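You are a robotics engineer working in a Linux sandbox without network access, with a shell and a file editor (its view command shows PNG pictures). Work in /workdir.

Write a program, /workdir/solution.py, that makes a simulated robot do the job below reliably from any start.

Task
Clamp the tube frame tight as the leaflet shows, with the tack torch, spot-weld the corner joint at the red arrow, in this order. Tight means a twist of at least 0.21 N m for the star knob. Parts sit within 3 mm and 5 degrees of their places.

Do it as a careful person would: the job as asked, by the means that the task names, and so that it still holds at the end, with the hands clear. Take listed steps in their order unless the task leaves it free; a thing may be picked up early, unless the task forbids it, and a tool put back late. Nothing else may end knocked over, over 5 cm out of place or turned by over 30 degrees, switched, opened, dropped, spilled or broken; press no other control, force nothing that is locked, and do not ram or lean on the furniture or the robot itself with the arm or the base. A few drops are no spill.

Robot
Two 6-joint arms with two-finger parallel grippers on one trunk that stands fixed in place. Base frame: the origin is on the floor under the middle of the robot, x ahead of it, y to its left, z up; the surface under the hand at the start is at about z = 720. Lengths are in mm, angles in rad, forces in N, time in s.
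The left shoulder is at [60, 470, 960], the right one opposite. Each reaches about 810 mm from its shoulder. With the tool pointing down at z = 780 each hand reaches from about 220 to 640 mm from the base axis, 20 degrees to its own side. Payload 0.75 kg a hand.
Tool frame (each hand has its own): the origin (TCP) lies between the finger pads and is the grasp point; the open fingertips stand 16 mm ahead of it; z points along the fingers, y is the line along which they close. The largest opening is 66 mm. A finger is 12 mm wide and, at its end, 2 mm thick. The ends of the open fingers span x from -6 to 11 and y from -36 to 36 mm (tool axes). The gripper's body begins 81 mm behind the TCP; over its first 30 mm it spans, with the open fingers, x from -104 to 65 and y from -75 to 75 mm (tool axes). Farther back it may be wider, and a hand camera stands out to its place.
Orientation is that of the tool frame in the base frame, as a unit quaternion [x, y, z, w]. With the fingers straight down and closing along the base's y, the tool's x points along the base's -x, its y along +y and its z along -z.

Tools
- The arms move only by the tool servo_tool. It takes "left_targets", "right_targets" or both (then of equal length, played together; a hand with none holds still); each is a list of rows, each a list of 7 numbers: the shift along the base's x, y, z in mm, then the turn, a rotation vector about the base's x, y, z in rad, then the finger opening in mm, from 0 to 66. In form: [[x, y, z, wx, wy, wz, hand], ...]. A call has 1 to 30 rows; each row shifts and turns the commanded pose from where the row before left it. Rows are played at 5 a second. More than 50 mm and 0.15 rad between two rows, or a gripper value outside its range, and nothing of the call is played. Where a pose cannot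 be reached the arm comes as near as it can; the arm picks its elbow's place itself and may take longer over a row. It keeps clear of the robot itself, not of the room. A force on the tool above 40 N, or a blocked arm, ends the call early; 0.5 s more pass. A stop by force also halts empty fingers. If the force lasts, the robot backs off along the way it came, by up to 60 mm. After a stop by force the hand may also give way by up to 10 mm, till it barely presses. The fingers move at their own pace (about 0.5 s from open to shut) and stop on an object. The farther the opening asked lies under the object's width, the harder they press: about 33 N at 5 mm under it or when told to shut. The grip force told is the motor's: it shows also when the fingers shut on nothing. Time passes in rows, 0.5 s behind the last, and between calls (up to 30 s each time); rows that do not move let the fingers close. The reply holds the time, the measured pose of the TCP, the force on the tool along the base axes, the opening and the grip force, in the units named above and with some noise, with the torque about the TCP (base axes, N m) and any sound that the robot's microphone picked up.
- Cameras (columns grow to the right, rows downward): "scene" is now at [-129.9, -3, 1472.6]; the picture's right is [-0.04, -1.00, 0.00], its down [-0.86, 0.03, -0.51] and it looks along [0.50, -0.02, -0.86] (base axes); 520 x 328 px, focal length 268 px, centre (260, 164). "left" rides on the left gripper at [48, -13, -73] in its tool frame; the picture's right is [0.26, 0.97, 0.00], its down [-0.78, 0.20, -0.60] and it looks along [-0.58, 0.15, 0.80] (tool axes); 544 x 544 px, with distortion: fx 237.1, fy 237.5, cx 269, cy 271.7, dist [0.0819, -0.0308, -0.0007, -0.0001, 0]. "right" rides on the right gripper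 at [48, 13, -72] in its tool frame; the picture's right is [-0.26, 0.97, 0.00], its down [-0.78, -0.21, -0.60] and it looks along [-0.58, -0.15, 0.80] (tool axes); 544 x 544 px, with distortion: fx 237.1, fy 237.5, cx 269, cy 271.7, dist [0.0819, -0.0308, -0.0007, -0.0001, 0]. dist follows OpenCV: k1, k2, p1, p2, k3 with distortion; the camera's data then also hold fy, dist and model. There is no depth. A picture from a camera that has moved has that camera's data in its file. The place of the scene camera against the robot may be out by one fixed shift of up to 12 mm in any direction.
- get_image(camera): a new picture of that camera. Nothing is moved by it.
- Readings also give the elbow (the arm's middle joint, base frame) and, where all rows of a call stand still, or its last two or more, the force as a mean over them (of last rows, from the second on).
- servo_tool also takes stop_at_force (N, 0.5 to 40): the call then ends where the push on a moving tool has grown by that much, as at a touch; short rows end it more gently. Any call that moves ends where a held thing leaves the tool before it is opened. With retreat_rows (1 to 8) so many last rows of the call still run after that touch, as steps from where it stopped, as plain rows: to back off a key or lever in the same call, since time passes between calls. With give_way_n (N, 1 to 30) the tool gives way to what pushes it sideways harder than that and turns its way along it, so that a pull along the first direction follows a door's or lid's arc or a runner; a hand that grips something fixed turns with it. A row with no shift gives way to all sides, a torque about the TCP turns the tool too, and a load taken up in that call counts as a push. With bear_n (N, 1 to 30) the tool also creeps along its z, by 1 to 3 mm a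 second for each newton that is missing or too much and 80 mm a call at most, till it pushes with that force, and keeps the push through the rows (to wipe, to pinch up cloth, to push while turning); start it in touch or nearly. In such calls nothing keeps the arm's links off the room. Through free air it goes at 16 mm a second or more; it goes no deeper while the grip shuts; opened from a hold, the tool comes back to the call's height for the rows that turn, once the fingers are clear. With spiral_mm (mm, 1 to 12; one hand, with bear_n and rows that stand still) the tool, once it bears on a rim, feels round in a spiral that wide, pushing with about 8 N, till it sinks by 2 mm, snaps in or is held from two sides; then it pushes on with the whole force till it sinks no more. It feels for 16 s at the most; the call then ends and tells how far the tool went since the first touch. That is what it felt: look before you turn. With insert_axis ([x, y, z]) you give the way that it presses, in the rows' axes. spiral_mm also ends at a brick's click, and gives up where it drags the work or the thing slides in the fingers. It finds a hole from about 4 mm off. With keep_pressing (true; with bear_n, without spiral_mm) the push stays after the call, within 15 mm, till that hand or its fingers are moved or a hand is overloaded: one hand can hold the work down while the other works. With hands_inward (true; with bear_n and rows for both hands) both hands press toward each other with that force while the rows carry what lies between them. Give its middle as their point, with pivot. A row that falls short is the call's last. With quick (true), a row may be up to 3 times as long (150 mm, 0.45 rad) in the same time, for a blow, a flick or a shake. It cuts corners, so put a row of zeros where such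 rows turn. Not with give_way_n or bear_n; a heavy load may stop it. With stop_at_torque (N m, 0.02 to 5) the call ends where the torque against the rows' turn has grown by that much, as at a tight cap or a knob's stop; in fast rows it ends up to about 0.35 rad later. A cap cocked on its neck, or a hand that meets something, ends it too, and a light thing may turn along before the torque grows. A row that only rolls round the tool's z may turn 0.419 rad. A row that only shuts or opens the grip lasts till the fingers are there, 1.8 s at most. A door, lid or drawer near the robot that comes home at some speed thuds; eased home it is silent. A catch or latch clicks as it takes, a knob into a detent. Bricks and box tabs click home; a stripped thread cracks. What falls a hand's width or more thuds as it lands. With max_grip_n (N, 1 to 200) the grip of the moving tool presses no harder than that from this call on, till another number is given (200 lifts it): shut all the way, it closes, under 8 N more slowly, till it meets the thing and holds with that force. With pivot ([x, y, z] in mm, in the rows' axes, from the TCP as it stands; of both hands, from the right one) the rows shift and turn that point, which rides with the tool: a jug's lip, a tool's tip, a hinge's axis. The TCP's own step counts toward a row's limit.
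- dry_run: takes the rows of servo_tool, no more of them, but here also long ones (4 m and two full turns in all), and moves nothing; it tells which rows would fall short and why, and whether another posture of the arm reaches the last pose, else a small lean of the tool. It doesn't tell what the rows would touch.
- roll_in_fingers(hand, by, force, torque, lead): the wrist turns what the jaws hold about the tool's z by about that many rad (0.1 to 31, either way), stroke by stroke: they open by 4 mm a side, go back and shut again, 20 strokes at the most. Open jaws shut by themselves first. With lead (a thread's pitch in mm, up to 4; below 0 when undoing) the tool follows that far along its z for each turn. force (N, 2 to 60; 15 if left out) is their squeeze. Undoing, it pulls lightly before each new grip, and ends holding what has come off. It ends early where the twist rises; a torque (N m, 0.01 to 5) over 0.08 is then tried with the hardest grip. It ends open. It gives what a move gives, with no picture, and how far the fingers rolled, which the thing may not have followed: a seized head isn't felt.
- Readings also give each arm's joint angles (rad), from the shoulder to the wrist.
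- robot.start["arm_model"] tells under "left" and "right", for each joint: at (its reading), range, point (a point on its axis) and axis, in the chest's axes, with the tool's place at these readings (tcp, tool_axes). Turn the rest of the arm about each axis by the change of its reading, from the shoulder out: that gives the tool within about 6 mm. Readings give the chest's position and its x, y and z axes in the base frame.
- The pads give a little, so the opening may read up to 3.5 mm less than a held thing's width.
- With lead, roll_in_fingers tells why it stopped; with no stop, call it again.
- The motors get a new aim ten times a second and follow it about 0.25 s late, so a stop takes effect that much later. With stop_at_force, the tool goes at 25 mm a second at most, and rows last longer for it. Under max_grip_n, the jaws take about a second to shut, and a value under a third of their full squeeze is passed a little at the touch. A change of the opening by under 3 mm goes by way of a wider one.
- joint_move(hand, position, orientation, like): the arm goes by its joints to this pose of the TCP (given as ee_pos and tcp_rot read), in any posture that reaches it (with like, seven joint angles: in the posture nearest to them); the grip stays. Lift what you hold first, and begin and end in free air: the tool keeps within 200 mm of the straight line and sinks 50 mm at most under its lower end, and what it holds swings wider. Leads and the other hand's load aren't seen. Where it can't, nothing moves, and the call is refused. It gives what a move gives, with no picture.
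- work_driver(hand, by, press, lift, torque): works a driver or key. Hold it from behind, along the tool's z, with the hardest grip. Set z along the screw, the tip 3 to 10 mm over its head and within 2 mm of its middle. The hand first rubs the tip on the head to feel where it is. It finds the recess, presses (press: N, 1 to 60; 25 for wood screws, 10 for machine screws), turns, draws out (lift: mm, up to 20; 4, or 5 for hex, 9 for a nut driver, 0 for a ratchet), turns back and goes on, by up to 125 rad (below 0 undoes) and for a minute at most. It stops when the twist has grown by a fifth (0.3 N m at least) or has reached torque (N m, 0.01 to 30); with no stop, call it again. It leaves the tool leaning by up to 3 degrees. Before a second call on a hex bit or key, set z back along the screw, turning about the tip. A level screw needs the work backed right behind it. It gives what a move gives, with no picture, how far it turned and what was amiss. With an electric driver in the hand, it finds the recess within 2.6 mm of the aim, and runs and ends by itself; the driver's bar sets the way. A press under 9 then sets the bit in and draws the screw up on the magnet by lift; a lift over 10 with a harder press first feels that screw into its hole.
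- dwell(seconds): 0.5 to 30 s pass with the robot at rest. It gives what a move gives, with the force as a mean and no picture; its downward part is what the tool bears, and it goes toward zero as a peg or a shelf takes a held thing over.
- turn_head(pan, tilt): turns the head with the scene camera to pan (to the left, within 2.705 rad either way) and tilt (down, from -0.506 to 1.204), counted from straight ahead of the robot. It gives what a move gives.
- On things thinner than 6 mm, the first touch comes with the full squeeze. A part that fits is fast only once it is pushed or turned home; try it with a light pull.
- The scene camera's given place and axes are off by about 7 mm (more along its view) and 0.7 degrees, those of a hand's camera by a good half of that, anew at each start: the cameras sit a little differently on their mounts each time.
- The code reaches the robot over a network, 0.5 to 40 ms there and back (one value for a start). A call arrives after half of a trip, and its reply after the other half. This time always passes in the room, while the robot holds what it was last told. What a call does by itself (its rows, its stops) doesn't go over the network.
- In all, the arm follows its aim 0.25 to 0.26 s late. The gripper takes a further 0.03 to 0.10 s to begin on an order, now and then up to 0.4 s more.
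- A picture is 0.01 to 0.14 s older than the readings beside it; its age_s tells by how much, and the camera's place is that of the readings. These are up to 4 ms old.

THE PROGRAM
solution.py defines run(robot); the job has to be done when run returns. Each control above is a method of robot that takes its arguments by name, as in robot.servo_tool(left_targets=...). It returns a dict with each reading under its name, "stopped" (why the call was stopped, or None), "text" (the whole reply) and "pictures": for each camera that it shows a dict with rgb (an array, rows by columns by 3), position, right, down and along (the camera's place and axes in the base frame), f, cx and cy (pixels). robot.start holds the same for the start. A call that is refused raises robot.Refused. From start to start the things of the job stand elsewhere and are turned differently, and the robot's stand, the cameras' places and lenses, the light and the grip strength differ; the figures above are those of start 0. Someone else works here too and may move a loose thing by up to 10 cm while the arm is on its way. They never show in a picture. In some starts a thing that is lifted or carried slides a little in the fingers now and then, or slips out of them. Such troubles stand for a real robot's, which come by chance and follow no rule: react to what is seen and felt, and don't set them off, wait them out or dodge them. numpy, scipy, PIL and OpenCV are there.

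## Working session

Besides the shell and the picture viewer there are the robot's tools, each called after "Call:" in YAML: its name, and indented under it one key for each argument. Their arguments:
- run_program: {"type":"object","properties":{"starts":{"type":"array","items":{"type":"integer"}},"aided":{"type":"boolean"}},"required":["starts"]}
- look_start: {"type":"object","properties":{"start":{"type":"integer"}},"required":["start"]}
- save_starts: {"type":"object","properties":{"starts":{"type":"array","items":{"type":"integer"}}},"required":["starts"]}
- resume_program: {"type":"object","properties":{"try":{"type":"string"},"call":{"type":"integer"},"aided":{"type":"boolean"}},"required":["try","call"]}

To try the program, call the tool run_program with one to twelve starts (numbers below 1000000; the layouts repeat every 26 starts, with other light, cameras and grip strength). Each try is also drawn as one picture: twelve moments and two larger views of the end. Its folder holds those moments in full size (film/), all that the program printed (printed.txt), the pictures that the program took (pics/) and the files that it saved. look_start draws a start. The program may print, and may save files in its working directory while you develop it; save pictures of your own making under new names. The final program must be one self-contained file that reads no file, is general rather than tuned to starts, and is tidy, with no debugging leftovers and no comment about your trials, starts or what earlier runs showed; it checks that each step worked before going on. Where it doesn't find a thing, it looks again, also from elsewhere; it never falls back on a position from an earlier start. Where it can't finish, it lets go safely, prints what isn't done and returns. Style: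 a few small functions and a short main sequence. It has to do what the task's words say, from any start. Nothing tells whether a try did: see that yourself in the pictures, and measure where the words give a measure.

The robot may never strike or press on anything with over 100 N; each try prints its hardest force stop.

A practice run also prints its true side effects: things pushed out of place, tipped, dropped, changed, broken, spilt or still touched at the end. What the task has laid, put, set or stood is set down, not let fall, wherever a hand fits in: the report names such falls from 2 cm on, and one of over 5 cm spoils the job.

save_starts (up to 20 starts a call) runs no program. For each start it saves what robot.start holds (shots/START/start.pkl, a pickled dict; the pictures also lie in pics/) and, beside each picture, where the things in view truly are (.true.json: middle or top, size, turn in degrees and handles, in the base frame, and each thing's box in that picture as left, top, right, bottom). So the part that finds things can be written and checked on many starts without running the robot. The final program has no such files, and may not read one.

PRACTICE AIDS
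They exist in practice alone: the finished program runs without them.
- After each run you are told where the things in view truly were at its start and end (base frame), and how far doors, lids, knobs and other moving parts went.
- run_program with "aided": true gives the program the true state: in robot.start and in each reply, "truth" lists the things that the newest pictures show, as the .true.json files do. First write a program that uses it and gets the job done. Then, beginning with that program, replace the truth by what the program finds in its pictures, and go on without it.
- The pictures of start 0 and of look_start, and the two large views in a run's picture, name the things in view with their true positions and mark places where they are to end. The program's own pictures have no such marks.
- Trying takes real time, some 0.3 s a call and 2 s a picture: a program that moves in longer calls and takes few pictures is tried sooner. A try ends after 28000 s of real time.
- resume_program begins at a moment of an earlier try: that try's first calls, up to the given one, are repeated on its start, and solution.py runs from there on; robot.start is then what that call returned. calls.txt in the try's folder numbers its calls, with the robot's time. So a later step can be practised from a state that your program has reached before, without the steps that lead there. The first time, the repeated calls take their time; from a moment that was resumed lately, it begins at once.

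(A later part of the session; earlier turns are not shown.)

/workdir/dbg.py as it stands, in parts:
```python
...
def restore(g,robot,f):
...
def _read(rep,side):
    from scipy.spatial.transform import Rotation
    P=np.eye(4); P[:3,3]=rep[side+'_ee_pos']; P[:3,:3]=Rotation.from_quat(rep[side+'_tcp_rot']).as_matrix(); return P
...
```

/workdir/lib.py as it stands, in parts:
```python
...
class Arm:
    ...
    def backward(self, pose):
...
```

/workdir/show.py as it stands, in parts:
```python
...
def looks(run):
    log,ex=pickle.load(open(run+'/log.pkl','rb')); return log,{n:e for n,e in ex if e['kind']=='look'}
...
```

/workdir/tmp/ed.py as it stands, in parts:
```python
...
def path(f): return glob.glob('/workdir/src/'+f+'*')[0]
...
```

```bash
cd /workdir && cat > tmp/s9.py <<'E'
import sys,time; sys.path.insert(0,'/workdir')
from show import *
import lib, dbg
run='/workdir/runs/059_start124'; log,L=looks(run)
class R:
    start={}
st=sorted(int(f.split('_')[-1][:-4]) for f in glob.glob(run+'/state_*')); k=max(s for s in st if s<780)
cell=dbg.restore(vars(lib),R(),run+f'/state_{k}.pkl'); arm=cell.right; aim=arm.aim
np.set_printoptions(precision=1)
for n,name,kw,rep in log:
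    if n<=k: continue
    if name=='joint_move' and kw['hand']=='right': print('jump',n)
    if 'right_targets' in kw:
        qs=[]
        for r in kw['right_targets']:
            R_=Rotation.from_rotvec(r[3:6]).as_matrix(); aim=aim.copy(); aim[:3,3]+=r[:3]; aim[:3,:3]=R_@aim[:3,:3]; qs.append(arm.backward(aim))
        if 783<=n<=789 or 811<=n<=820:
            q=arm.backward(dbg._read(rep,'right')); print(n,'aim',qs[-1]*1000,'got',q*1000,'| q2 rows',np.array(qs)[-5:,2]*1000,'q4',np.array(qs)[-5:,4]*1000)
E
python3 tmp/s9.py
```

```text
783 aim [ 805.7 1063.2  694.1  104.2 1231.2 -602.9] got [ 803.7 1029.7  787.4  108.6 1185.7 -611.9] | q2 rows [724.1 715.9 705.9 694.1 694.1] q4 [1209.3 1214.9 1222.2 1231.2 1231.2]
784 aim [ 805.7 1063.2  694.1  104.2 1231.2 -602.9] got [ 803.4 1031.4  785.3  108.6 1186.1 -612.2] | q2 rows [694.1] q4 [1231.2]
785 aim [ 806.  1085.   714.4  103.3 1204.8 -602.1] got [ 803.1 1056.1  783.4  108.7 1179.5 -612.7] | q2 rows [711.6 714.4 714.4] q4 [1216.5 1204.8 1204.8]
786 aim [ 806.6 1084.4  714.4  101.9 1200.6 -599.5] got [ 805.4 1047.4  810.2  104.  1151.6 -609.6] | q2 rows [700.4 697.6 711.6 714.4 714.4] q4 [1208.6 1220.2 1212.2 1200.6 1200.6]
787 aim [ 805.9 1088.7  714.4  103.  1211.7 -598.6] got [ 801.  1055.7  793.6  107.9 1179.9 -610.6] | q2 rows [700.4 697.6 711.6 714.4 714.4] q4 [1219.7 1231.3 1223.3 1211.7 1211.7]
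788 aim [ 807.7 1088.4  714.4  102.  1207.2 -597.1] got [ 800.7 1055.2  790.   108.9 1171.9 -611.4] | q2 rows [700.4 697.6 711.6 714.4 714.4] q4 [1215.2 1226.8 1218.8 1207.2 1207.2]
789 aim [ 807.7 1088.4  714.4  102.  1207.2 -597.1] got [ 801.5 1057.6  785.9  106.7 1175.6 -609.7] | q2 rows [714.4] q4 [1207.2]
811 aim [ 804.6 1064.4  695.1  103.  1229.5 -602.9] got [ 802.5 1031.3  791.1  107.  1182.7 -613. ] | q2 rows [726.  717.5 707.2 695.1 695.1] q4 [1206.7 1212.6 1220.2 1229.5 1229.5]
812 aim [ 805.6 1067.7  695.1  101.9 1236.3 -598.5] got [ 802.7 1031.6  793.4  105.5 1186.4 -613.8] | q2 rows [695.1 695.1] q4 [1236.3 1236.3]
813 aim [ 806.5 1070.9  695.1  101.6 1241.  -593.8] got [ 802.  1034.7  789.1  107.8 1191.2 -610.6] | q2 rows [695.1 695.1] q4 [1241. 1241.]
814 aim [ 807.8 1072.4  695.1  100.1 1243.1 -590.8] got [ 802.8 1035.6  788.7  105.5 1192.7 -606.2] | q2 rows [695.1 695.1] q4 [1243.1 1243.1]
815 aim [ 807.8 1072.4  695.1  100.1 1243.1 -590.8] got [ 801.6 1033.3  794.1  108.  1189.5 -608.4] | q2 rows [695.1] q4 [1243.1]
816 aim [ 808.6 1090.9  715.4  101.  1212.8 -593. ] got [ 802.5 1056.8  802.   107.9 1170.3 -608.8] | q2 rows [712.6 715.4 715.4] q4 [1224.4 1212.8 1212.8]
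817 aim [ 809.5 1089.8  715.4  100.  1213.4 -592.6] got [ 804.2 1051.1  811.2  105.7 1168.7 -603.8] | q2 rows [701.4 698.6 712.6 715.4 715.4] q4 [1221.4 1233.  1225.  1213.4 1213.4]
818 aim [ 809.5 1091.9  715.4  100.2 1214.9 -594.9] got [ 804.9 1063.1  797.6  106.6 1178.4 -608.5] | q2 rows [701.4 698.6 712.6 715.4 715.4] q4 [1222.9 1234.5 1226.5 1214.9 1214.9]
819 aim [ 809.2 1087.4  715.4  100.  1211.  -594.6] got [ 803.3 1049.6  810.4  107.2 1162.8 -603.8] | q2 rows [701.4 698.6 712.6 715.4 715.4] q4 [1219.  1230.7 1222.7 1211.  1211. ]
820 aim [ 809.2 1087.4  715.4  100.  1211.  -594.6] got [ 803.3 1051.3  807.7  107.3 1165.7 -603.8] | q2 rows [715.4] q4 [1211.]
jump 945
```

```bash
cd /workdir && cat src/d_arm.py
```

```text
# ---------------------------------------------------------------- arms

UPPER_ARM, BEND, FOREARM, HAND = 305.85, 0.196, 300.0, 199.8
REACH, SHOULDER_END, SWIVEL, OPEN = 598.0, 1.215, 2.8, 66.0
STIFFNESS = np.array([1, 6, 5, 0.6, 1, 0.3])
CALIBRATION_PRIOR = np.array([15] * 3 + [0.02] * 3 + [0.04] * 6 + [4] * 3 + [0.007] * 3)
FINGERTIP = shift(2, 0, 16)
FINGER = np.array([(16, -4, 8, 0, 2), (-35, -27, 30, 3, 23), (-55, -27, 30, 5, 25), (-70, -22, 22, 7, 27)])
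HAND_BODY = np.concatenate([box_points(half, spacing) + centre for centre, half, spacing in (
    ((0, 0, -86), (23, 76, 14), 12), ((53, 0, -81), (11, 22, 11), 8),
    ((-86, 0, -116), (27, 23, 22), 12), ((0, 0, -165), (38, 38, 60), 25))])
HAND_BOXES = [span(-30, 30, -45, 45, -70, 16), span(-113, 64, -76, 76, -140, -70), span(-40, 40, -40, 40, -230, -140)]
FINGER_POINTS = np.array([(x, y, z) for z, x0, x1, y0, y1 in np.array(
    [np.interp(np.arange(-16, 71, 5), -FINGER[:, 0], column) for column in FINGER.T]).T
    for x in np.linspace(x0, x1, int((x1 - x0) / 7) + 2) for y in (y0, y1)])


def finger(side, width):
    """Points on one finger, in the tool's frame."""
    return (FINGER_POINTS + [0, width / 2, 0]) * [1, side, 1]


def hand_points(width):
    """Points on the hand and in the space between its fingers."""
    between = FINGER_POINTS[FINGER_POINTS[:, 2] < -8][::2] * [1, 0, 1]
    return np.concatenate([finger(-1, width), finger(1, width), between, HAND_BODY])


def wrist_of(pose):
    return pose[:3, 3] - HAND * pose[:3, 2]


def lead(q, way):
    """How far a joint's aim must lie beyond q, against its sag and against its friction on that way."""
    lever = np.sin(q[1] + BEND)
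    friction, sag = np.array([1.8, 12.7 + 11 * lever, 7, 1.5, 4, 2.8]), np.array([0, 13.5 + 19 * lever, 9, 0, 0, 0])
    return (way * friction - sag) / 1000


def line(start, goal, pace):
    """Poses from after one pose straight up to another, `pace` mm apart at most."""
    way, spin = goal[:3, 3] - start[:3, 3], untwist(inv(start) @ goal)[3:]
    count = int(max(norm(way), 200 * norm(spin)) / pace) + 1
    return [shift(*u * way) @ start @ twist([0, 0, 0, *u * spin]) for u in np.arange(1, count + 1) / count]


class Arm:
    """One arm. Its joints stick within a band about their aim, which every move makes up for;
    its true pose differs from the read one by a model that is fitted to views of the jig."""

    def __init__(self, robot, side):
        self.robot, self.side, self.sign = robot, side, -1 if side == "left" else 1
        self.shoulder = np.add(robot.start["arm_model"][side]["point"][1], robot.start["chest position"])
        self.base = self.fitted_base = self.rough_base = np.eye(4)
        self.offsets, self.views, self.push = np.zeros(6), [], 0
        self.mount = self.read_mount = self.nominal_mount()
        self.grip, self.parked, self.gains = OPEN, False, white_balance(robot.start["pictures"][side])
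        self.load = self.hold = self.first_hold = self.way_back = None
        self.note(robot.start)
        self.anchor()

    def nominal_mount(self):
        right, along = np.array([-0.2564 * self.sign, 0.9666, 0]), np.array([-0.5769, -0.153 * self.sign, 0.8024])
        return frame((48.3, 13 * self.sign, -71.8), right, np.cross(along, right), along)

    def forward(self, q):
        """The tool's pose in the robot's frame as these joint readings tell it."""
        s = self.sign
        return (shift(*self.shoulder) @ rz(s * q[0]) @ ry(q[1] + BEND) @ shift(z=UPPER_ARM) @ ry(q[2] - BEND)
                @ shift(z=FOREARM) @ rz(s * q[3]) @ ry(q[4]) @ rz(s * q[5]) @ shift(z=HAND))

    def backward(self, pose):
        w = wrist_of(pose) - self.shoulder
        fold = np.arccos(np.clip((w @ w - UPPER_ARM ** 2 - FOREARM ** 2) / (2 * UPPER_ARM * FOREARM), -1, 0.98))
        lean = np.arctan2(norm(w[:2]), w[2]) - np.arctan2(FOREARM * np.sin(fold), UPPER_ARM + FOREARM * np.cos(fold))
        heading = np.arctan2(w[1], w[0])
        m = ry(-lean - fold) @ rz(-heading) @ pose
        return np.array([self.sign * heading, lean - BEND, fold + BEND, self.sign * np.arctan2(m[1, 2], m[0, 2]),
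                         np.arccos(np.clip(m[2, 2], -1, 1)), self.sign * np.arctan2(m[2, 1], -m[2, 0])])

    def pose_at(self, q):
        return self.base @ self.forward(q + self.offsets)

    def stretch(self, pose):
        """The joints that a pose would need, and how many mm of reach they leave to the wrist."""
        q = self.backward(inv(self.base) @ pose) - self.offsets
        distance = max(norm(wrist_of(pose) - self.root), norm(wrist_of(self.forward(q)) - self.shoulder))
        return q, min(REACH - distance, UPPER_ARM * np.sin(q[2] - BEND) * (SHOULDER_END - q[1]))

    def joints_for(self, pose):
        """The joints for a pose. Where the arm is too short for it, the hand leans towards the shoulder."""
        for _ in range(10):
            q, spare = self.stretch(pose)
            if spare > -1:
                break
            axis = np.cross([0, 0, 1], self.root - pose[:3, 3]) @ pose[:3, :3]
            pose = pose @ twist([0, 0, 0, *axis / norm(axis) * min(-spare / HAND, 0.05)])
        return q

    @property
    def pose(self):
        return self.pose_at(self.q)

    @property
    def root(self):
        return apply(self.base, self.shoulder)

    def spare_reach(self, pose, swivel=1.5):
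        """By how many mm the arm could reach farther than this pose; below 0 if it cannot take it."""
        if not 200 < norm(wrist_of(pose) - self.root) < REACH:
            return -1.0
        q, spare = self.stretch(pose)
        return spare if abs(q[3]) < swivel and 0.25 < q[4] < 2.1 and abs(q[5]) < 2.92 else -1.0

    def rest_pose(self):
        return self.base @ shift(*self.shoulder + [300, -60 * self.sign, -20]) @ DOWN

    def view_of(self, spot, ahead, aside, height, yaw, lean):
        """A pose near a spot, counted along the way from the shoulder to it, and drawn back into reach."""
        heading = flat(*spot, 0, np.arctan2(*(spot - self.root[:2])[::-1]))
        poses = [heading @ shift(ahead - back, aside, height) @ ry(-lean * DEG) @ rz(yaw * DEG) @ DOWN
                 for back in range(0, 400, 10)]
        return next((pose for pose in poses if self.spare_reach(pose) > 12), self.rest_pose())

    def way_over(self, start, goal, height, bow):
        """Rows of joint values: straight up to that height, over by the joints, and straight down.
        In its middle the way is drawn `bow` mm towards the robot."""
        up, down = (shift(z=max(height - pose[2, 3], 0)) @ pose for pose in (start, goal))
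        a, b = self.joints_for(up), self.joints_for(down)
        count = int(max(norm(up[:3, 3] - down[:3, 3]) / 36, abs(b - a).max() / 0.13) + bow / 25) + 2
        shares = np.linspace(0, 1, count + 1)[1:]
        shares = (shares + shares ** 2 * (3 - 2 * shares)) / 2
        over = [a + (b - a) * u for u in shares]
        if bow:
            over = [self.joints_for(shift(x=-bow * np.sin(np.pi * u)) @ self.pose_at(q)) for q, u in zip(over, shares)]
        rise, sink = ([self.joints_for(pose) for pose in line(*ends, 18)] for ends in ((start, up), (down, goal)))
        return rise + over + sink

    def note(self, reply):
        self.reply, self.width = reply, reply[self.side + "_grip_width"]
        read = shift(*reply[self.side + "_ee_pos"])
        read[:3, :3] = Rotation.from_quat(reply[self.side + "_tcp_rot"]).as_matrix()
        self.q = self.backward(read)
        self.twist = float(np.dot(reply[self.side + "_ft_torque"], read[:3, 2]))
        self.place_load()

    def place_load(self):
        if self.load:
            self.load.pose = self.pose @ self.hold

    def anchor(self, aim=None):
        """Starts afresh from where the arm is; the robot's own aim is known only if it is given."""
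        self.aim, self.aim_known = self.forward(self.q) if aim is None else aim, aim is not None
        self.target, self.farthest, self.way, self.bias = self.q, self.q, np.zeros(6), np.zeros(6)

    def yielding(self, q):
        """The change of the joints' aims that pushes straight down, for each mm that the tool would give."""
        drop = np.array([(self.forward(q) - self.forward(q + step))[2, 3] for step in np.eye(6) / 1000]) * 1000
        return drop / STIFFNESS / (drop @ (drop / STIFFNESS))

    def rows_to(self, q):
        joints = q + self.bias + lead(q, self.way) + self.push * self.yielding(q)
        joints[1:3] = min(joints[1], SHOULDER_END), max(joints[2], BEND + 0.15)
        aim = self.forward(joints)
        step = np.r_[aim[:3, 3] - self.aim[:3, 3], untwist(aim @ inv(self.aim))[3:]]
        count = int(max(norm(step[:3]) / 48, norm(step[3:]) / 0.145)) + 1
        self.aim, self.target = aim, q
        return [[*step / count, self.grip]] * count

    def send(self, rows):
        """Plays rows. Gives True unless they were cut short."""
        for first in range(0, len(rows), 30):
            targets = [[float(v) for v in row] for row in rows[first:first + 30]]
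            self.note(self.robot.servo_tool(**{self.side + "_targets": targets}))
            cut = self.reply["stopped"] or "out of reach" in self.reply["text"]
            if cut:
                log("cut short", self.side, self.reply["stopped"], self.reply["text"].split("\n")[0])  #DBG
                self.anchor()
            if self.load and self.width < 2 * self.load.half[1] - 9:
                part, self.load = self.load, None
                part.lost = True
                raise Again(f"the {part.kind} slipped out")
            if cut:
                return False
        return True

    def rows_along(self, joints):
        rows = []
        for q in joints:
            turned = np.where(abs(q - self.farthest) > 0.0012, np.sign(q - self.farthest), self.way)
            self.farthest = np.where(turned * (q - self.farthest) > 0, q, self.farthest)
            shoulder_turned, self.way = turned[1] != self.way[1], turned
            if shoulder_turned:
                rows += self.rows_to(self.target)
            rows += self.rows_to(q)
        return rows

    def play(self, joints, free=True):
        """Goes through rows of joint values. In free air, what is left of the error is learnt."""
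        self.parked = False
        done = self.send(self.rows_along(joints) + [[0] * 6 + [self.grip]] * free)
        if done and free:
            self.bias = np.clip(self.bias + 0.55 * (self.target - self.q), -0.06, 0.06)
        return done

    def straight(self, goals, pace):
        """Rows of joint values along straight lines through world poses, at `pace` mm a row."""
        poses = [self.pose_at(self.target)]
        for goal in goals:
            poses += line(poses[-1], goal, pace)
        return [self.joints_for(pose) for pose in poses[1:]]

    def go(self, *goals, pace=12.0, free=True):
        return self.play(self.straight(goals, pace), free)

    def settle(self, goal, tolerance, tries=4):
        """Goes to a pose, again and again till the tool is within the tolerances along its own axes.
        Gives False if something holds it far off."""
        for attempt in range(tries):
            self.go(goal)
            error = abs(apply(inv(goal), self.pose[:3, 3]))
            if (error < tolerance).all() or attempt and error.max() > 6:
                break
        return error.max() < 6

    def relax(self):
        """Stops pushing, and stays where it is."""
        self.way, self.farthest = np.zeros(6), self.q
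        self.send(self.rows_to(self.q))

    def set_grip(self, width, rows=4):
        self.grip = float(np.clip(width, 0, OPEN))
        return self.send([[0] * 6 + [self.grip]] * rows)

    def wait(self, seconds):
        self.note(self.robot.dwell(seconds=seconds))

    def jump(self, pose):
        """Moves by the robot's own planner, after which its aim is known."""
        q = self.joints_for(pose)
        aim = self.forward(q + lead(q, 0))
        self.note(self.robot.joint_move(hand=self.side, position=aim[:3, 3].tolist(),
                                        orientation=Rotation.from_matrix(aim[:3, :3]).as_quat().tolist(),
                                        like=np.insert(q, 2, 0).tolist()))
        self.anchor(aim)

    def picture(self):
        pic = Picture(self.robot.get_image(camera=self.side)["pictures"][self.side], self.gains)
        self.q = self.backward(pic.read @ inv(self.read_mount))
        pic.pose = self.pose @ self.mount
        for side in (-1, 1):
            points = apply(inv(self.mount), finger(side, self.width + 0.7))
            for near in (points[:len(points) // 2], points[len(points) // 3:]):
                hull = cv2.convexHull(pic.pixels(near[near[:, 2] > 5]).round().astype(np.int32))
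                cv2.fillConvexPoly(pic.hidden, hull, 1.0)
        pic.hidden = cv2.dilate(pic.hidden, np.ones((3, 3)))
        return pic

    def calibrate(self, pic, spread):
        """Adds a view of the jig, and fits base, joint offsets and camera mount to all views."""
        def errors(y):
            x = y * CALIBRATION_PRIOR
            self.base, self.offsets = twist(x[:6]) @ self.rough_base, x[6:12]
            self.mount = self.read_mount @ twist(x[12:])
            return np.concatenate([weight @ untwist(inv(pose) @ self.pose_at(q) @ self.mount)
                                   for q, pose, weight in self.views] + [y])

        noise = spread + np.diag([0.5] * 3 + [0.0018] * 3) ** 2
        self.views.append((self.q, pic.pose, np.linalg.cholesky(inv(noise)).T))
        errors(least_squares(errors, np.zeros(18), loss="soft_l1", f_scale=2.0).x)
        self.fitted_base = self.base
```

```bash
cd /workdir && cat src/a_geometry.py src/e_plan.py src/f_cell.py
```

```text
"""Builds the tube frame in its jig, clamps it and tacks the marked corner.

Lengths are in mm. The world frame is the jig's: its origin is the middle of the
plate's top, x points away from the robot, y to the left and z up. Each arm is
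calibrated against the jig's blue blocks through its own hand camera.
"""
import itertools

import cv2
import numpy as np
from scipy.optimize import least_squares
from scipy.spatial.transform import Rotation

BENCH_HEIGHT, TABLE = 720.0, -12.0
DEG = np.pi / 180
DOWN = np.diag([-1.0, 1.0, -1.0, 1.0])


def log(*a):  #DBG
    print(CELL.robot.stamp() if CELL else "", *a, file=LOG, flush=True)  #DBG
CELL, LOG = None, None  #DBG
np.set_printoptions(precision=2, suppress=True, linewidth=200)  #DBG
class Failed(Exception):
    """A step that could not be done."""


class Again(Failed):
    """Something is not as expected: look, and try the step again."""


# ---------------------------------------------------------------- poses

def shift(x=0.0, y=0.0, z=0.0):
    pose = np.eye(4)
    pose[:3, 3] = x, y, z
    return pose


def twist(v):
    """Pose of a shift v[:3] and a rotation vector v[3:]; also of a stack of them."""
    v = np.array(v, float)
    pose = np.zeros(v.shape[:-1] + (4, 4))
    pose[..., :3, :3] = Rotation.from_rotvec(v[..., 3:]).as_matrix()
    pose[..., :3, 3] = v[..., :3]
    pose[..., 3, 3] = 1
    return pose


def untwist(pose):
    return np.r_[pose[:3, 3], Rotation.from_matrix(pose[:3, :3]).as_rotvec()]


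def turn(axis, angle):
    pose, i, j = np.eye(4), (axis + 1) % 3, (axis + 2) % 3
    pose[i, i] = pose[j, j] = np.cos(angle)
    pose[j, i], pose[i, j] = np.sin(angle), -np.sin(angle)
    return pose


def rx(angle):
    return turn(0, angle)


def ry(angle):
    return turn(1, angle)


def rz(angle):
    return turn(2, angle)


def flat(x, y, z, yaw=0.0):
    return shift(x, y, z) @ rz(yaw)


def frame(origin, *axes):
    pose = shift(*origin)
    pose[:3, :3] = Rotation.from_matrix(np.array(axes).T).as_matrix()
    return pose


def apply(pose, points):
    """Points carried by a pose; a stack of poses gives a stack of point sets."""
    moved = np.asarray(points, float) @ np.swapaxes(pose[..., :3, :3], -1, -2)
    return moved + (pose[:3, 3] if pose.ndim == 2 else pose[:, None, :3, 3])


def yaw_of(pose):
    return np.arctan2(pose[1, 0], pose[0, 0])


def wrap(angle, period=2 * np.pi):
    return (angle + period / 2) % period - period / 2


def circle(count):
    angles = np.arange(count) * 2 * np.pi / count
    return np.stack([np.cos(angles), np.sin(angles)], 1)


def grid(*axes):
    return np.stack(np.meshgrid(*axes, indexing="ij"), -1).reshape(-1, len(axes)).astype(float)


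def span(x0, x1, y0, y1, z0, z1):
    """The box between these bounds: its pose and half size."""
    return shift((x0 + x1) / 2, (y0 + y1) / 2, (z0 + z1) / 2), np.array([x1 - x0, y1 - y0, z1 - z0]) / 2


def carried(pose, boxes):
    return [(pose @ inner, half) for inner, half in boxes]


inv, norm = np.linalg.inv, np.linalg.norm


# ---------------------------------------------------------------- planning

STUD_TOP = 40.0
STUDS = [span(-4, 4, y - 4, y + 4, 0, STUD_TOP) for y in (-100, 100)]
PLATE = span(-135, 135, -190, 190, TABLE, 0)
JIG = [PLATE] + [span(*block, 0, BLOCK_TOP) for block in BLOCKS]
GROUND = [span(-195, 530, -615, 615, -60, TABLE - 5), PLATE, span(-113.5, 113.5, -173.5, 173.5, TABLE, 3)]
SURROUNDINGS = [span(272, 500, 50, 490, TABLE, 400), span(335, 600, -620, -290, TABLE, 400),
                span(520, 700, -900, 900, TABLE, 900)]
BUTTON_BOX = [span(-42, 22, -38, 34, -45, -3), span(-18, 12, -14, 14, -3, 7)]
TRUNK = [span(-300, 195, -620, 620, 0, 835), span(-60, 165, 365, 575, 0, 1000), span(-60, 165, -575, -365, 0, 1000)]
STAND = [span(-73, 71, -32, 32, -103, -96), *(span(x - 6, x + 6, -28, 28, -103, -3) for x in (-50, 50))]
GRIP_DEPTH = {"clamp bar": 8.0, "star knob": 15.0}
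RESTS = ([(-58, y, np.pi / 2) for y in (0, -50, 50, -100, 100)] + [(x, 0, 0) for x in (-28, 0, 28)]
         + [(-65, y, (-1) ** k * np.pi / 4) for k, y in enumerate(range(125, -126, -50))]
         + [(-163, y, np.pi / 2) for y in (0, -80, 80)])
FINGER_GAP, HOVER, STROKE, REGRASP_COST, EDGE_COST = 4.0, 28.0, np.pi / 3, 7.0, 5.0
UP = np.array([0, 0, HOVER])


def clearance(points, boxes):
    """The least distance between the points and the boxes."""
    low, high = points.min(0), points.max(0)
    near = [box for box in boxes
            if (abs(box[0][:3, 3] - (low + high) / 2) < (high - low) / 2 + abs(box[0][:3, :3]) @ box[1] + 30).all()]
    return min([30.0] + [distance_to(box, points).min() for box in near])


def grasps(part):
    """Ways to hold a part by its top: (cost, the tool's pose in the part's frame). The hand leans along it."""
    length, _, top = part.half
    offsets = {160: (0, 25, 50, 70, 90, 110, 125, 140), 79.5: (0, 20, 40, 55), 39.5: (0, 12, 24, 32), 16: (0,)}[length]
    for offset in sorted({*offsets, *(-o for o in offsets)}):
        for lean in (-36, -28, -20, -10, 0, 12, 24, 33, 40, 47, 55, 63):
            depth = GRIP_DEPTH.get(part.kind, 11.0) - 6 * abs(np.sin(lean * DEG))
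            grasp = shift(offset, 0, top - depth) @ ry(-lean * DEG) @ DOWN @ inv(FINGERTIP)
            mark = apply(inv(grasp), [-106 if part.kind == "clamp bar" else -length, 0, top])
            unseen = mark[0] - 48 > 0.2 * (mark[2] + 72) and part.kind != "long tube"
            grazing = part.kind == "star knob" and lean > 24
            yield (offset / 45) ** 2 * (1 + length / 160) + ((lean + 5) / 24) ** 2 + unseen + 8 * grazing, grasp


def equal_poses(part, pose):
    """The poses that the part's symmetry makes the same."""
    count = 24 if part.kind == "star knob" else 2
    return [(0.0, pose @ rz(2 * np.pi * k / count)) for k in range(count)]


def skewed_poses(part, pose):
    """Also poses a little off, into which the shutting fingers turn the part."""
    poses = equal_poses(part, pose)
    if part.kind == "star knob":
        return poses
    yaws = (0, -15, 15, -30, 30) if part.half[0] < 100 else (0,)
    return [(cost + (roll / 6) ** 2 + (yaw / 9) ** 2, p @ rz(yaw * DEG) @ rx(roll * DEG))
            for cost, p in poses for roll in (0, -9, 9, -18, 18) for yaw in yaws]


def opening_for(part, grasp):
    """The opening with which the fingers pass a part, from the tool's pose in the part's frame."""
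    if part.kind == "star knob":
        return 2 * (part.half[1] + FINGER_GAP)
    along, _, up = abs(grasp[:3, 1])
    return 2 * (part.half[1] + FINGER_GAP) + 45 * along + 22 * up


class Stop:
    """How a hand takes or leaves a part: the tool's pose there, the shift by which it comes and goes,
    and, if need be, the one by which it first pulls the part from under something."""

    def __init__(self, cost, tool, away, opening, pull=None):
        self.cost, self.tool, self.away, self.opening, self.pull = cost, tool, away, opening, pull


def overhead_of(at, boxes):
    """The boxes that stand high near a pose, with a margin."""
    return [(pose, half + 2) for pose, half in boxes
            if pose[2, 3] > at[2, 3] + 30 and distance_to((pose, half), at[:3, 3]) < 160]


def room_along(points, way, boxes, overhead):
    """The room that points have among the boxes on that way, and from there straight up past those overhead."""
    swept = [points + u * way for u in (0.25, 0.5, 0.75, 1)]
    rising = [clearance(swept[-1] + [0, 0, z], overhead) for z in range(0, 100, 14) if overhead]
    return min([clearance(np.concatenate(swept), boxes), *rising])


def pulls_for(part, boxes):
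    """Where a part cannot be lifted freely, the low shifts after which it can; the shortest first."""
    load, overhead = apply(part.pose, part.points), overhead_of(part.pose, boxes)
    pulls = [np.r_[length * way, 7] for length in (25, 40, 60) for way in circle(8)]
    blocked = room_along(load, UP, overhead, overhead) < 8
    return [pull for pull in pulls if blocked and room_along(load, pull, boxes, overhead) > 5][:8]


def stops_at(arm, tool, part, at, boxes, pulls):
    """The ways to come to a tool's pose, from above or along the fingers, and to go off with the part:
    each with its added cost and the room that it leaves."""
    opening, overhead = opening_for(part, inv(at) @ tool), overhead_of(at, boxes)
    hand, load = apply(tool, hand_points(opening)), apply(at, part.points)
    for extra, away in enumerate((UP, -2 * HOVER * tool[:3, 2] * [1, 1, 0.35])):
        room = room_along(hand, away, boxes, overhead) if arm.spare_reach(shift(*away) @ tool) >= 0 else -1
        yield Stop(extra, tool, away, opening), min(room, room_along(load, away, overhead, overhead))
        for pull in pulls if room > 0 else ():
            if arm.spare_reach(shift(*pull) @ tool) >= 0:
                yield Stop(extra + 1.5, tool, away, opening, pull), min(room, room_along(hand, pull, boxes, overhead))


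def best_stop(arm, part, grasp, poses, at, boxes, sweep=(0,), pulls=()):
    """The best stop for this grasp at one of the poses of a part that lies `at`; None if there is none.
    `sweep` gives the turns about the vertical that the hand must be able to make there."""
    best = Stop(np.inf, None, None, None)
    for cost, pose in sorted(poses, key=lambda item: item[0]):
        tool = pose @ grasp
        if cost > best.cost or norm(wrist_of(tool) - arm.root) > REACH:
            continue
        tools = [pose @ rz(angle) @ grasp for angle in sweep]
        spare = min(arm.spare_reach(shift(z=z) @ t) for t in tools for z in (0, HOVER))
        cost += 6 * np.exp(-spare / 6) + 0.15 * abs(arm.joints_for(tool)[5])
        if spare < 0 or cost > best.cost or np.ptp([arm.joints_for(t)[5] for t in tools]) > 3.5:
            continue
        hand = hand_points(opening_for(part, inv(at) @ tool))
        room = min(clearance(apply(t, hand), boxes) for t in tools)
        for stop, free in stops_at(arm, tool, part, at, boxes, pulls) if room > 0 else ():
            stop.cost += cost + 12 * np.exp(-min(room, free) / 2.5)
            if free > 0 and stop.cost < best.cost:
                best = stop
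            if free >= min(room, 8):
                break
    return best if best.cost < np.inf else None


def stop_to_take(arm, part, grasp, boxes, pulls):
    return best_stop(arm, part, grasp, skewed_poses(part, part.pose), part.pose, boxes, pulls=pulls)


def rests_for(part, supports, others):
    """The poses in which the part would lie steady and free, to be taken anew."""
    for place in RESTS:
        rested = lay(part.kind, *place, supports)
        bottom, spread = rested.pose[2, 3] - part.half[2], grid(*[np.linspace(-1, 1, 21)] * 2, [0])
        borne = spread[heights_under(apply(rested.pose, spread * part.half), supports) > bottom - 1, :2]
        around = apply(rested.pose, spread * (part.half + 6))
        if (min(*borne.max(0), *-borne.min(0)) > 0.35 and heights_under(around, supports).max() < bottom + 1
                and clearance(around, others) > 4 and norm(rested.pose[:2, 3] - part.pose[:2, 3]) > 20):
            yield rested.pose


def shoves(arms, part, supports, boxes):
    """The free places to which shut fingers can push a part: the part there, an arm, and its four poses on the way."""
    hand, level = hand_points(0), part.half[2] - GRIP_DEPTH.get(part.kind, 11.0)
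    for share, face in itertools.product((1, 2), (0, 2, 1, 3)):
        heading, behind_it = part.pose @ rz(face * np.pi / 2), part.half[face % 2] + 15
        way = heading[:3, 0] * share * (10 + behind_it / 2)
        moved = lay(part.kind, *(part.pose[:3, 3] + way)[:2], yaw_of(part.pose), supports)
        passed = np.concatenate([apply(part.pose, part.points * 0.7) + u * way for u in (0.5, 1)])
        if moved.pose[2, 3] > part.pose[2, 3] + 1 or clearance(passed, boxes) < 0:
            continue
        for lean, yaw, arm in itertools.product((0, 20, -20, 40), range(4), arms):
            start = heading @ shift(-behind_it, 0, level) @ rz(yaw * np.pi / 2) @ ry(-lean * DEG) @ DOWN @ inv(FINGERTIP)
            end = shift(*way + 9 * heading[:3, 0]) @ start
            tools = [shift(z=HOVER) @ start, start, end, shift(z=HOVER) @ shift(*-3 * heading[:3, 0]) @ end]
            swept = np.concatenate([apply(tool, hand) for tool in (*tools, *line(start, end, 20))])
            if min(map(arm.spare_reach, tools)) > 0 and clearance(swept, boxes) > 1:
                yield moved, (arm, tools)
                break


class Leg:
    """One carry: an arm takes the part with a grasp and leaves it at a pose."""

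    def __init__(self, arm, grasp, take, leave, cost):
        self.arm, self.grasp, self.take, self.leave, self.cost = arm, grasp, take, leave, cost


def plan_leg(arms, part, goal, rests, boxes):
    """The first carry on the cheapest way to the goal: straight there, or to one of the rests,
    where the part can be taken anew. Gives it and whether it ends at the goal; None if there is no way."""
    sweep = (0, -STROKE / 2, STROKE / 2) if part.kind == "star knob" else (0,)
    ways, pulls = [], pulls_for(part, boxes)
    for arm, (cost, grasp) in itertools.product(arms, grasps(part)):
        take = stop_to_take(arm, part, grasp, boxes, pulls)
        leave = best_stop(arm, part, grasp, equal_poses(part, goal), goal, boxes, sweep)
        ways.append((arm, grasp, cost, take, leave))
    plans = [(Leg(arm, grasp, take, leave, 2 * cost + take.cost + leave.cost), True)
             for arm, grasp, cost, take, leave in ways if take and leave]
    for rest in rests:
        if any(leg.cost < REGRASP_COST + 4 for leg, _ in plans):
            break
        first, second = [], []
        for arm, grasp, cost, take, leave in ways:
            stop = best_stop(arm, part, grasp, equal_poses(part, rest), rest, boxes) if take or leave else None
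            if stop and take:
                first.append(Leg(arm, grasp, take, stop, cost + take.cost + stop.cost))
            if stop and leave:
                second.append(2 * cost + stop.cost + leave.cost)
        if first and second:
            leg = min(first, key=lambda leg: leg.cost)
            leg.cost += min(second) + REGRASP_COST + EDGE_COST * (distance_to(PLATE, rest[:3, 3] * [1, 1, 0]) > 0)
            plans.append((leg, False))
    return min(plans, key=lambda plan: plan[0].cost, default=None)


# ---------------------------------------------------------------- the work cell

SCENE_ERROR = np.array([10, 10, 10, 0.012, 0.012, 0.012])
UNCALIBRATED = np.array([15, 15, 15, 0.06, 0.06, 0.06])
CALIBRATED = np.array([1.5, 1.5, 1.5, 0.005, 0.005, 0.005])
ASKEW, SLIDE, FAR_SLIDE, PULLED_BY_LEAD = np.array([(1, 1, 0.3, 0.002, 0.01, 0.01), (1, 0.03, 0.7, 0.001, 0.03, 0.0007),
                                                    (3, 0.3, 1.5, 0.002, 0.08, 0.003), (0, 0.5, 0, 0.01, 0, 0.04)])
JIG_VIEWS = ((-170, 0, 200, 0, 0), (-110, 70, 110, -25, -10), (-110, -70, 110, 25, -10), (-60, 0, 80, 0, 20),
             (-40, -50, 90, 70, 15), (0, 0, 120, 130, 25), (20, 0, 90, 160, 25), (-130, 0, 75, 0, 0),
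< truncated lines 329-450 >
...      return "tube" not in part.kind or fills_seat(pic, part)
        return part.kind not in BARS or not part.on_table or fit_lying([pic], part, self.covers(part)) > 0.6

    def survey(self):
        """Checks that the parts lie where they did, and seeks the others: first where they got lost,
        then with the head's camera, then all over the bench."""
        self.let_go()
        pic = self.scene_picture()
        lost = [part for part in self.parts if part.lost]
        self.gone += lost
        self.parts = [part for part in self.parts if not part.lost]
        self.parts = [part for part in self.parts if self.still_there(pic, part)]
        places = [part.pose[:2, 3] for part in lost]
        self.seek(places)
        self.gather([pic], 1.8)
        if self.missing("tack torch"):
            self.parts += filter(None, [find_torch(pic)])
        self.surveys += 1
        spots = SPOTS + 30 * circle(7)[3 * self.surveys % 7] * (self.surveys > 2)
        self.seek(sorted(spots, key=lambda spot: min([norm(spot - place) for place in places] or [0])))
        log("survey", [(p.kind[:3], *map(round, p.pose[:3, 3]), round(yaw_of(p.pose) / DEG)) for p in self.parts if not p.placed])  #DBG

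    def gather(self, pics, least):
        """Adds the missing tubes, or the bar, as far as the pictures show them that clearly.
        Where one got lost, only two pictures count."""
        for kind in filter(self.missing, BARS):
            supports = JIG + [part.box for part in self.parts if part.kind in BARS]
            for part in find_bars(pics, kind, self.covers(), supports):
                known = any(overlap(part, other) for other in self.parts)
                void = len(pics) == 1 and self.was_lost(part)
                log("found", len(pics), kind, part.pose[:3, 3], round(part.score, 2), known, void, self.robot.truth(part)) if self.gone else 0  #DBG
                if part.score > least and self.missing(kind) and not known and not void:
                    self.parts.append(part)

    def was_lost(self, part):
        return any(norm(part.pose[:3, 3] - other.pose[:3, 3]) < 8 for other in self.gone)

    def view(self, spot, aside=0):
        """A hand's picture of a spot on the bench."""
        arm = self.right if spot[1] < 100 else self.left
        self.make_room(arm)
        poses = [arm.view_of(spot, ahead, aside, 135, -aside / 3, 0) for ahead in range(-45, -300, -40)]
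        self.travel(arm, next(pose for pose in [*poses, arm.rest_pose()] if self.free(arm, pose)), OPEN)
        return self.look(arm)

    def free(self, arm, pose, margin=8):
        return arm.spare_reach(pose) >= 0 and clearance(apply(pose, hand_points(OPEN)), self.in_way_of(arm)) > margin

    def seek(self, spots):
        """Looks at the spots in turn till all parts are known."""
        for spot in spots:
            if not self.right.views or not any(map(self.missing, (*BARS, "star knob"))):
                return
            pics = [self.view(spot, aside) for aside in ((-50, 50) if any(map(self.missing, BARS)) else (0,))]
            self.gather(pics, 1.0)
            for knob in (knob for pic in pics for knob in find_knobs(pic, spot, self.supports(), self.fixtures)):
                known = any(norm((knob.pose - part.pose)[:2, 3]) < 28 for part in self.parts if part.kind == "star knob")
                log("knob?", spot, knob.pose[:2, 3], knob.score, self.robot.truth(knob)) if not known else 0  #DBG
                if self.missing("star knob") and not known:
                    knob.placed = clearance(knob.pose[None, :3, 3], STUDS) < 0.5
                    self.parts.append(knob)

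    def missing(self, kind):
        return COUNTS[kind] - sum(part.kind == kind for part in self.parts)

    def in_sight(self, part, camera):
        """Whether most of a part's edges show to a camera in that pose."""
        edges = apply(part.pose, box_edges(part, apply(inv(part.pose), camera[:3, 3]))[0][:, 0])
        return behind(camera[:3, 3], edges, overhead_of(part.pose, self.covers(part))).mean() < 0.4

    def views(self, arm, part, stop, count):
        """Pictures of the part at a stop, from above it; two are taken from both sides."""
        axis, pics = (stop.tool @ arm.mount)[:3, 2], []
        for aside in (0, -35, 35, -70, 70) if count == 1 else (-35, 35, -70, 70, 0):
            for back in (-60 * axis + [0, 0, 45], -30 * axis + [0, 0, 60], [0, 0, 80], [0, 0, 30] + stop.away):
                pose = shift(*back) @ stop.tool @ shift(y=aside)
                if len(pics) < count and self.free(arm, pose) and self.in_sight(part, pose @ arm.mount):
                    self.travel(arm, pose, OPEN)
                    pics.append(self.look(arm))
                    break
        if not pics:
            self.travel(arm, shift(*stop.away) @ stop.tool, stop.opening)
        return pics or [self.look(arm)]

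    def refind(self, pics, part):
        """Measures a lying part anew, and gives how it was moved. One that was lost here before may fit less well."""
        if not any(self.in_sight(part, pic.pose) for pic in pics):
            return np.eye(4)
        before, fits = part.pose, []
        start = lay(part.kind, *before[:2, 3], yaw_of(before), []).pose if part.on_table else before
        least = 0.65 if (part.on_table or part.placed) and not self.was_lost(part) else 0.4
        tries = [(along, "all" if part.on_table else "clear", abs(along) / 200) for along in (0, -6, 6, -12, 12)]
        for along, ends, doubt in tries + [(0, "none", 0.3)] * self.was_lost(part):
            part.pose = start @ shift(x=along)
            fits.append((fit_lying(pics, part, self.covers(part), 8, 10, ends) - doubt, part.pose))
        score, part.pose = max(fits, key=lambda fit: fit[0])
        log("refind", part.kind, np.array([f[0] for f in fits]), getattr(part, "info", None), untwist(inv(before) @ part.pose) * [1, 1, 1, 57, 57, 57], self.robot.truth(part))  #DBG
        if score < least:
            part.pose, part.lost = before, True
            raise Again(f"the {part.kind} is not where it was")
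        return part.pose @ inv(before)

    def inspect(self, arm, part, stop):
        """Checks from close by that a part still lies at a stop, and gives how it was moved."""
        self.make_room(arm)
        return self.refind(self.views(arm, part, stop, 1 if part.on_table or part.placed else 2), part)

    def watch(self, arm):
        """Measures how the held part sits in the fingers. At first it may sit askew, later it may slide or swing.
        Gives whether it was seen."""
        pic, part, fresh = self.look(arm), arm.load, arm.first_hold is None
        before, best = arm.hold if fresh else arm.first_hold, 0.45
        usual = np.maximum(ASKEW if fresh else SLIDE, (part.kind == "tack torch") * PULLED_BY_LEAD)
        far = [(np.maximum(usual, FAR_SLIDE), (16, 7, 3, 1.5), pitch) for pitch in (0, -7, 7, -14, 14)]
        for sigma, reaches, pitch in [(usual, (7, 3, 1.5), 0), *far]:
            part.pose = arm.pose @ shift(z=10) @ ry(pitch * DEG) @ shift(z=-10) @ before
            score = fit_box([pic], part, sigma, reaches, self.covers(part), "clear") - 0.12 * (sigma is not usual)
            log("watch", pitch, round(float(score), 2), getattr(part, "info", None), untwist(inv(arm.pose @ before) @ part.pose) * [1, 1, 1, 57, 57, 57], self.robot.truth(part)) if score > best else 0  #DBG
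            if score > best:
                best, arm.hold = score, inv(arm.pose) @ part.pose
                arm.first_hold = arm.hold if fresh or sigma is not usual else arm.first_hold
            if best > 0.6:
                break
        arm.place_load()
        return best > 0.45

    def take(self, leg, part):
        """Picks a part up, after a last look at it."""
        arm, stop = leg.arm, leg.take
        self.travel(arm, shift(*stop.away) @ stop.tool, stop.opening)
        tool = self.refind([self.look(arm)], part) @ stop.tool
        arm.settle(shift(*0.8 * stop.away) @ tool, (4, 1.5, 4))
        if not arm.settle(tool, (3, 1.5, 2)):
            arm.go(shift(*stop.away) @ tool)
            raise Again(f"the fingers did not get down to the {part.kind}")
        lying = inv(arm.pose) @ part.pose
        arm.set_grip(0, 1)
        log("gripped", arm.width, untwist(inv(tool) @ arm.pose)[:3], arm.reply[arm.side + "_gripper_force"])  #DBG
        if not -6.5 < arm.width - 2 * part.half[1] < 9:
            part.lost = True
            arm.set_grip(stop.opening, 1)
            arm.go(shift(*stop.away) @ tool)
            raise Again(f"the fingers missed the {part.kind}")
        arm.load, arm.hold, arm.first_hold = part, inv(leg.grasp), None
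        arm.hold[[0, 2], 3] = lying[[0, 2], 3]
        if stop.pull is not None:
            arm.go(shift(*stop.pull) @ tool, pace=5)
            tool, stop.away = shift(*stop.pull[:2]) @ tool, UP
        arm.way_back = arm.base, Leg(arm, leg.grasp, None, Stop(0, tool, stop.away, stop.opening), 0)
        arm.go(shift(*stop.away) @ tool, pace=8)
        self.watch(arm)

    def steer(self, arm, pose, tolerance, limit=10.0):
        """Lowers the held part to a pose, again and again till its ends are within the tolerances along its axes."""
        for attempt in range(8):
            arm.go(shift(z=7) @ pose @ inv(arm.hold), pose @ inv(arm.hold))
            if not attempt:
                self.watch(arm)
            error = abs(arm.load.off(pose))
            log("steer", arm.load.off(pose).ravel())  #DBG
            if (error < np.array(tolerance) * (1 + attempt / 8)).all():
                return
            if attempt > 2 and error.max() > limit:
                raise Again(f"the {arm.load.kind} does not get to its place as it is held")

    def release(self, arm, stop):
        arm.relax()
        part, arm.load = arm.load, None
        arm.set_grip(stop.opening, 1)
        arm.go(shift(*stop.away) @ arm.pose, pace=8)
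        return part

    def set_down(self, leg):
        """Lays the held part on a rest."""
        arm, pose = leg.arm, leg.leave.tool @ inv(leg.grasp)
        self.travel(arm, shift(*leg.leave.away) @ pose @ inv(arm.hold))
        self.steer(arm, shift(z=leg.leave.away[2] / 2) @ pose, (3, 2, 5), np.inf)
        arm.go(shift(z=-4) @ pose @ inv(arm.hold), pace=4, free=False)
        self.release(arm, leg.leave).pose = pose

    def put_back(self, arm):
        """Lays the held part where it was taken from."""
        arm.base, leg = arm.way_back
        self.set_down(leg)

    def rests(self, part):
        others = [other.box for other in self.parts if other is not part and not other.placed]
        return rests_for(part, self.supports(), STUDS + others)

    def choose(self, kind, goal):
        """A loose part of this kind, its next carry, and whether that ends at the goal."""
        for arm in self.arms:
            arm.base = arm.fitted_base
        loose, plans = [part for part in self.parts if part.kind == kind and not part.placed], []
        loose.sort(key=lambda part: norm(part.pose[:2, 3] - goal[:2, 3]) - 40 * part.pose[2, 3])
        for part in loose:
            plan = plan_leg(self.arms, part, goal, self.rests(part), self.obstacles(part))
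            plans += [(part, *plan)] if plan else []
            if not part.on_table and not plan:
                self.shove(part, goal)
            if plan and (plan[0].cost < 20 or not part.on_table):
                return plans[-1]
        if plans:
            return min(plans, key=lambda plan: plan[1].cost)
        for part in loose:
            self.shove(part, goal)
        raise Again(f"no {kind} is within reach")

    def shove(self, part, goal):
        """Pushes a part that the fingers cannot get at to where they can, if there is a way."""
        boxes = self.obstacles(part)
        for moved, (arm, tools) in shoves(self.arms, part, self.supports(), boxes):
            if plan_leg(self.arms, moved, goal, self.rests(moved), boxes):
                log("SHOVE", part.kind, part.pose[:3, 3], moved.pose[:3, 3], arm.side, tools[1][:3, 2])  #DBG
                self.make_room(arm)
                self.travel(arm, tools[0], 0)
                self.look(arm)
                if arm.settle(tools[1], (2, 2, 2)):
                    arm.go(tools[2], pace=4, free=False)
                arm.go(tools[3] @ inv(tools[2]) @ arm.pose)
                part.pose, part.lost = moved.pose, True
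                raise Again(f"the {part.kind} had to be pushed clear")

    def lay_flat(self, leg, part):
        """Lays a tube that is held across its corners on a rest, where it falls on a face."""
        stops = [best_stop(leg.arm, part, leg.grasp, equal_poses(part, rest), rest, self.obstacles(part))
                 for rest in self.rests(part)]
        leg.leave = min(filter(None, stops), key=lambda stop: stop.cost, default=leg.leave)
        self.set_down(leg)

    def bring(self, kind, goal, fit):
        """Sees to it that a part of this kind is at the goal, where `fit` puts it in. Gives the part."""
        for part in self.parts:
            if part.placed and norm(part.pose[:3, 3] - goal[:3, 3]) < 12:
                return part
        for _ in range(5):
            part, leg, last = self.choose(kind, goal)
            log("LEG", kind, goal[:2, 3], "from", part.pose[:3, 3].round(), leg.arm.side, "s", (leg.grasp @ FINGERTIP)[0, 3].round(), "lean", (np.arcsin(leg.grasp[0, 2]) / DEG).round(), "cost", np.array([leg.cost, leg.take.cost, leg.leave.cost]), last or (leg.leave.tool @ inv(leg.grasp))[:3, 3])  #DBG
            self.inspect(leg.arm, part, leg.take)
            boxes = self.obstacles(part)
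            leg.take = stop_to_take(leg.arm, part, leg.grasp, boxes, pulls_for(part, boxes))
            log("   take", leg.take and (round(leg.take.cost, 1), leg.take.away, leg.take.pull))  #DBG
            if not leg.take:
                continue
            self.take(leg, part)
            if not last:
                self.set_down(leg)
            elif leg.arm.width > 2 * part.half[1] + 2.5:
                self.lay_flat(leg, part)
            else:
                fit(self, leg)
                part.pose, part.placed = goal, True
                return part
        raise Again(f"the {kind} does not get to its place")

    def let_go(self):
        """Puts back what a hand holds, and takes both hands out of the way."""
        for arm in self.arms:
            if arm.load:
                self.make_room(arm)
                self.put_back(arm)
        for arm in self.arms:
            self.park(arm)

    def persist(self, step, *details):
        """Does a step. After a trouble it looks over the bench and begins the step anew."""
        for attempt in range(10):
            try:
                if attempt:
                    self.survey()
                return step(self, *details)
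            except Again as trouble:
                print(f"Looking again: {trouble}.")
                log("AGAIN", trouble)  #DBG
        raise Failed("too many troubles")
```

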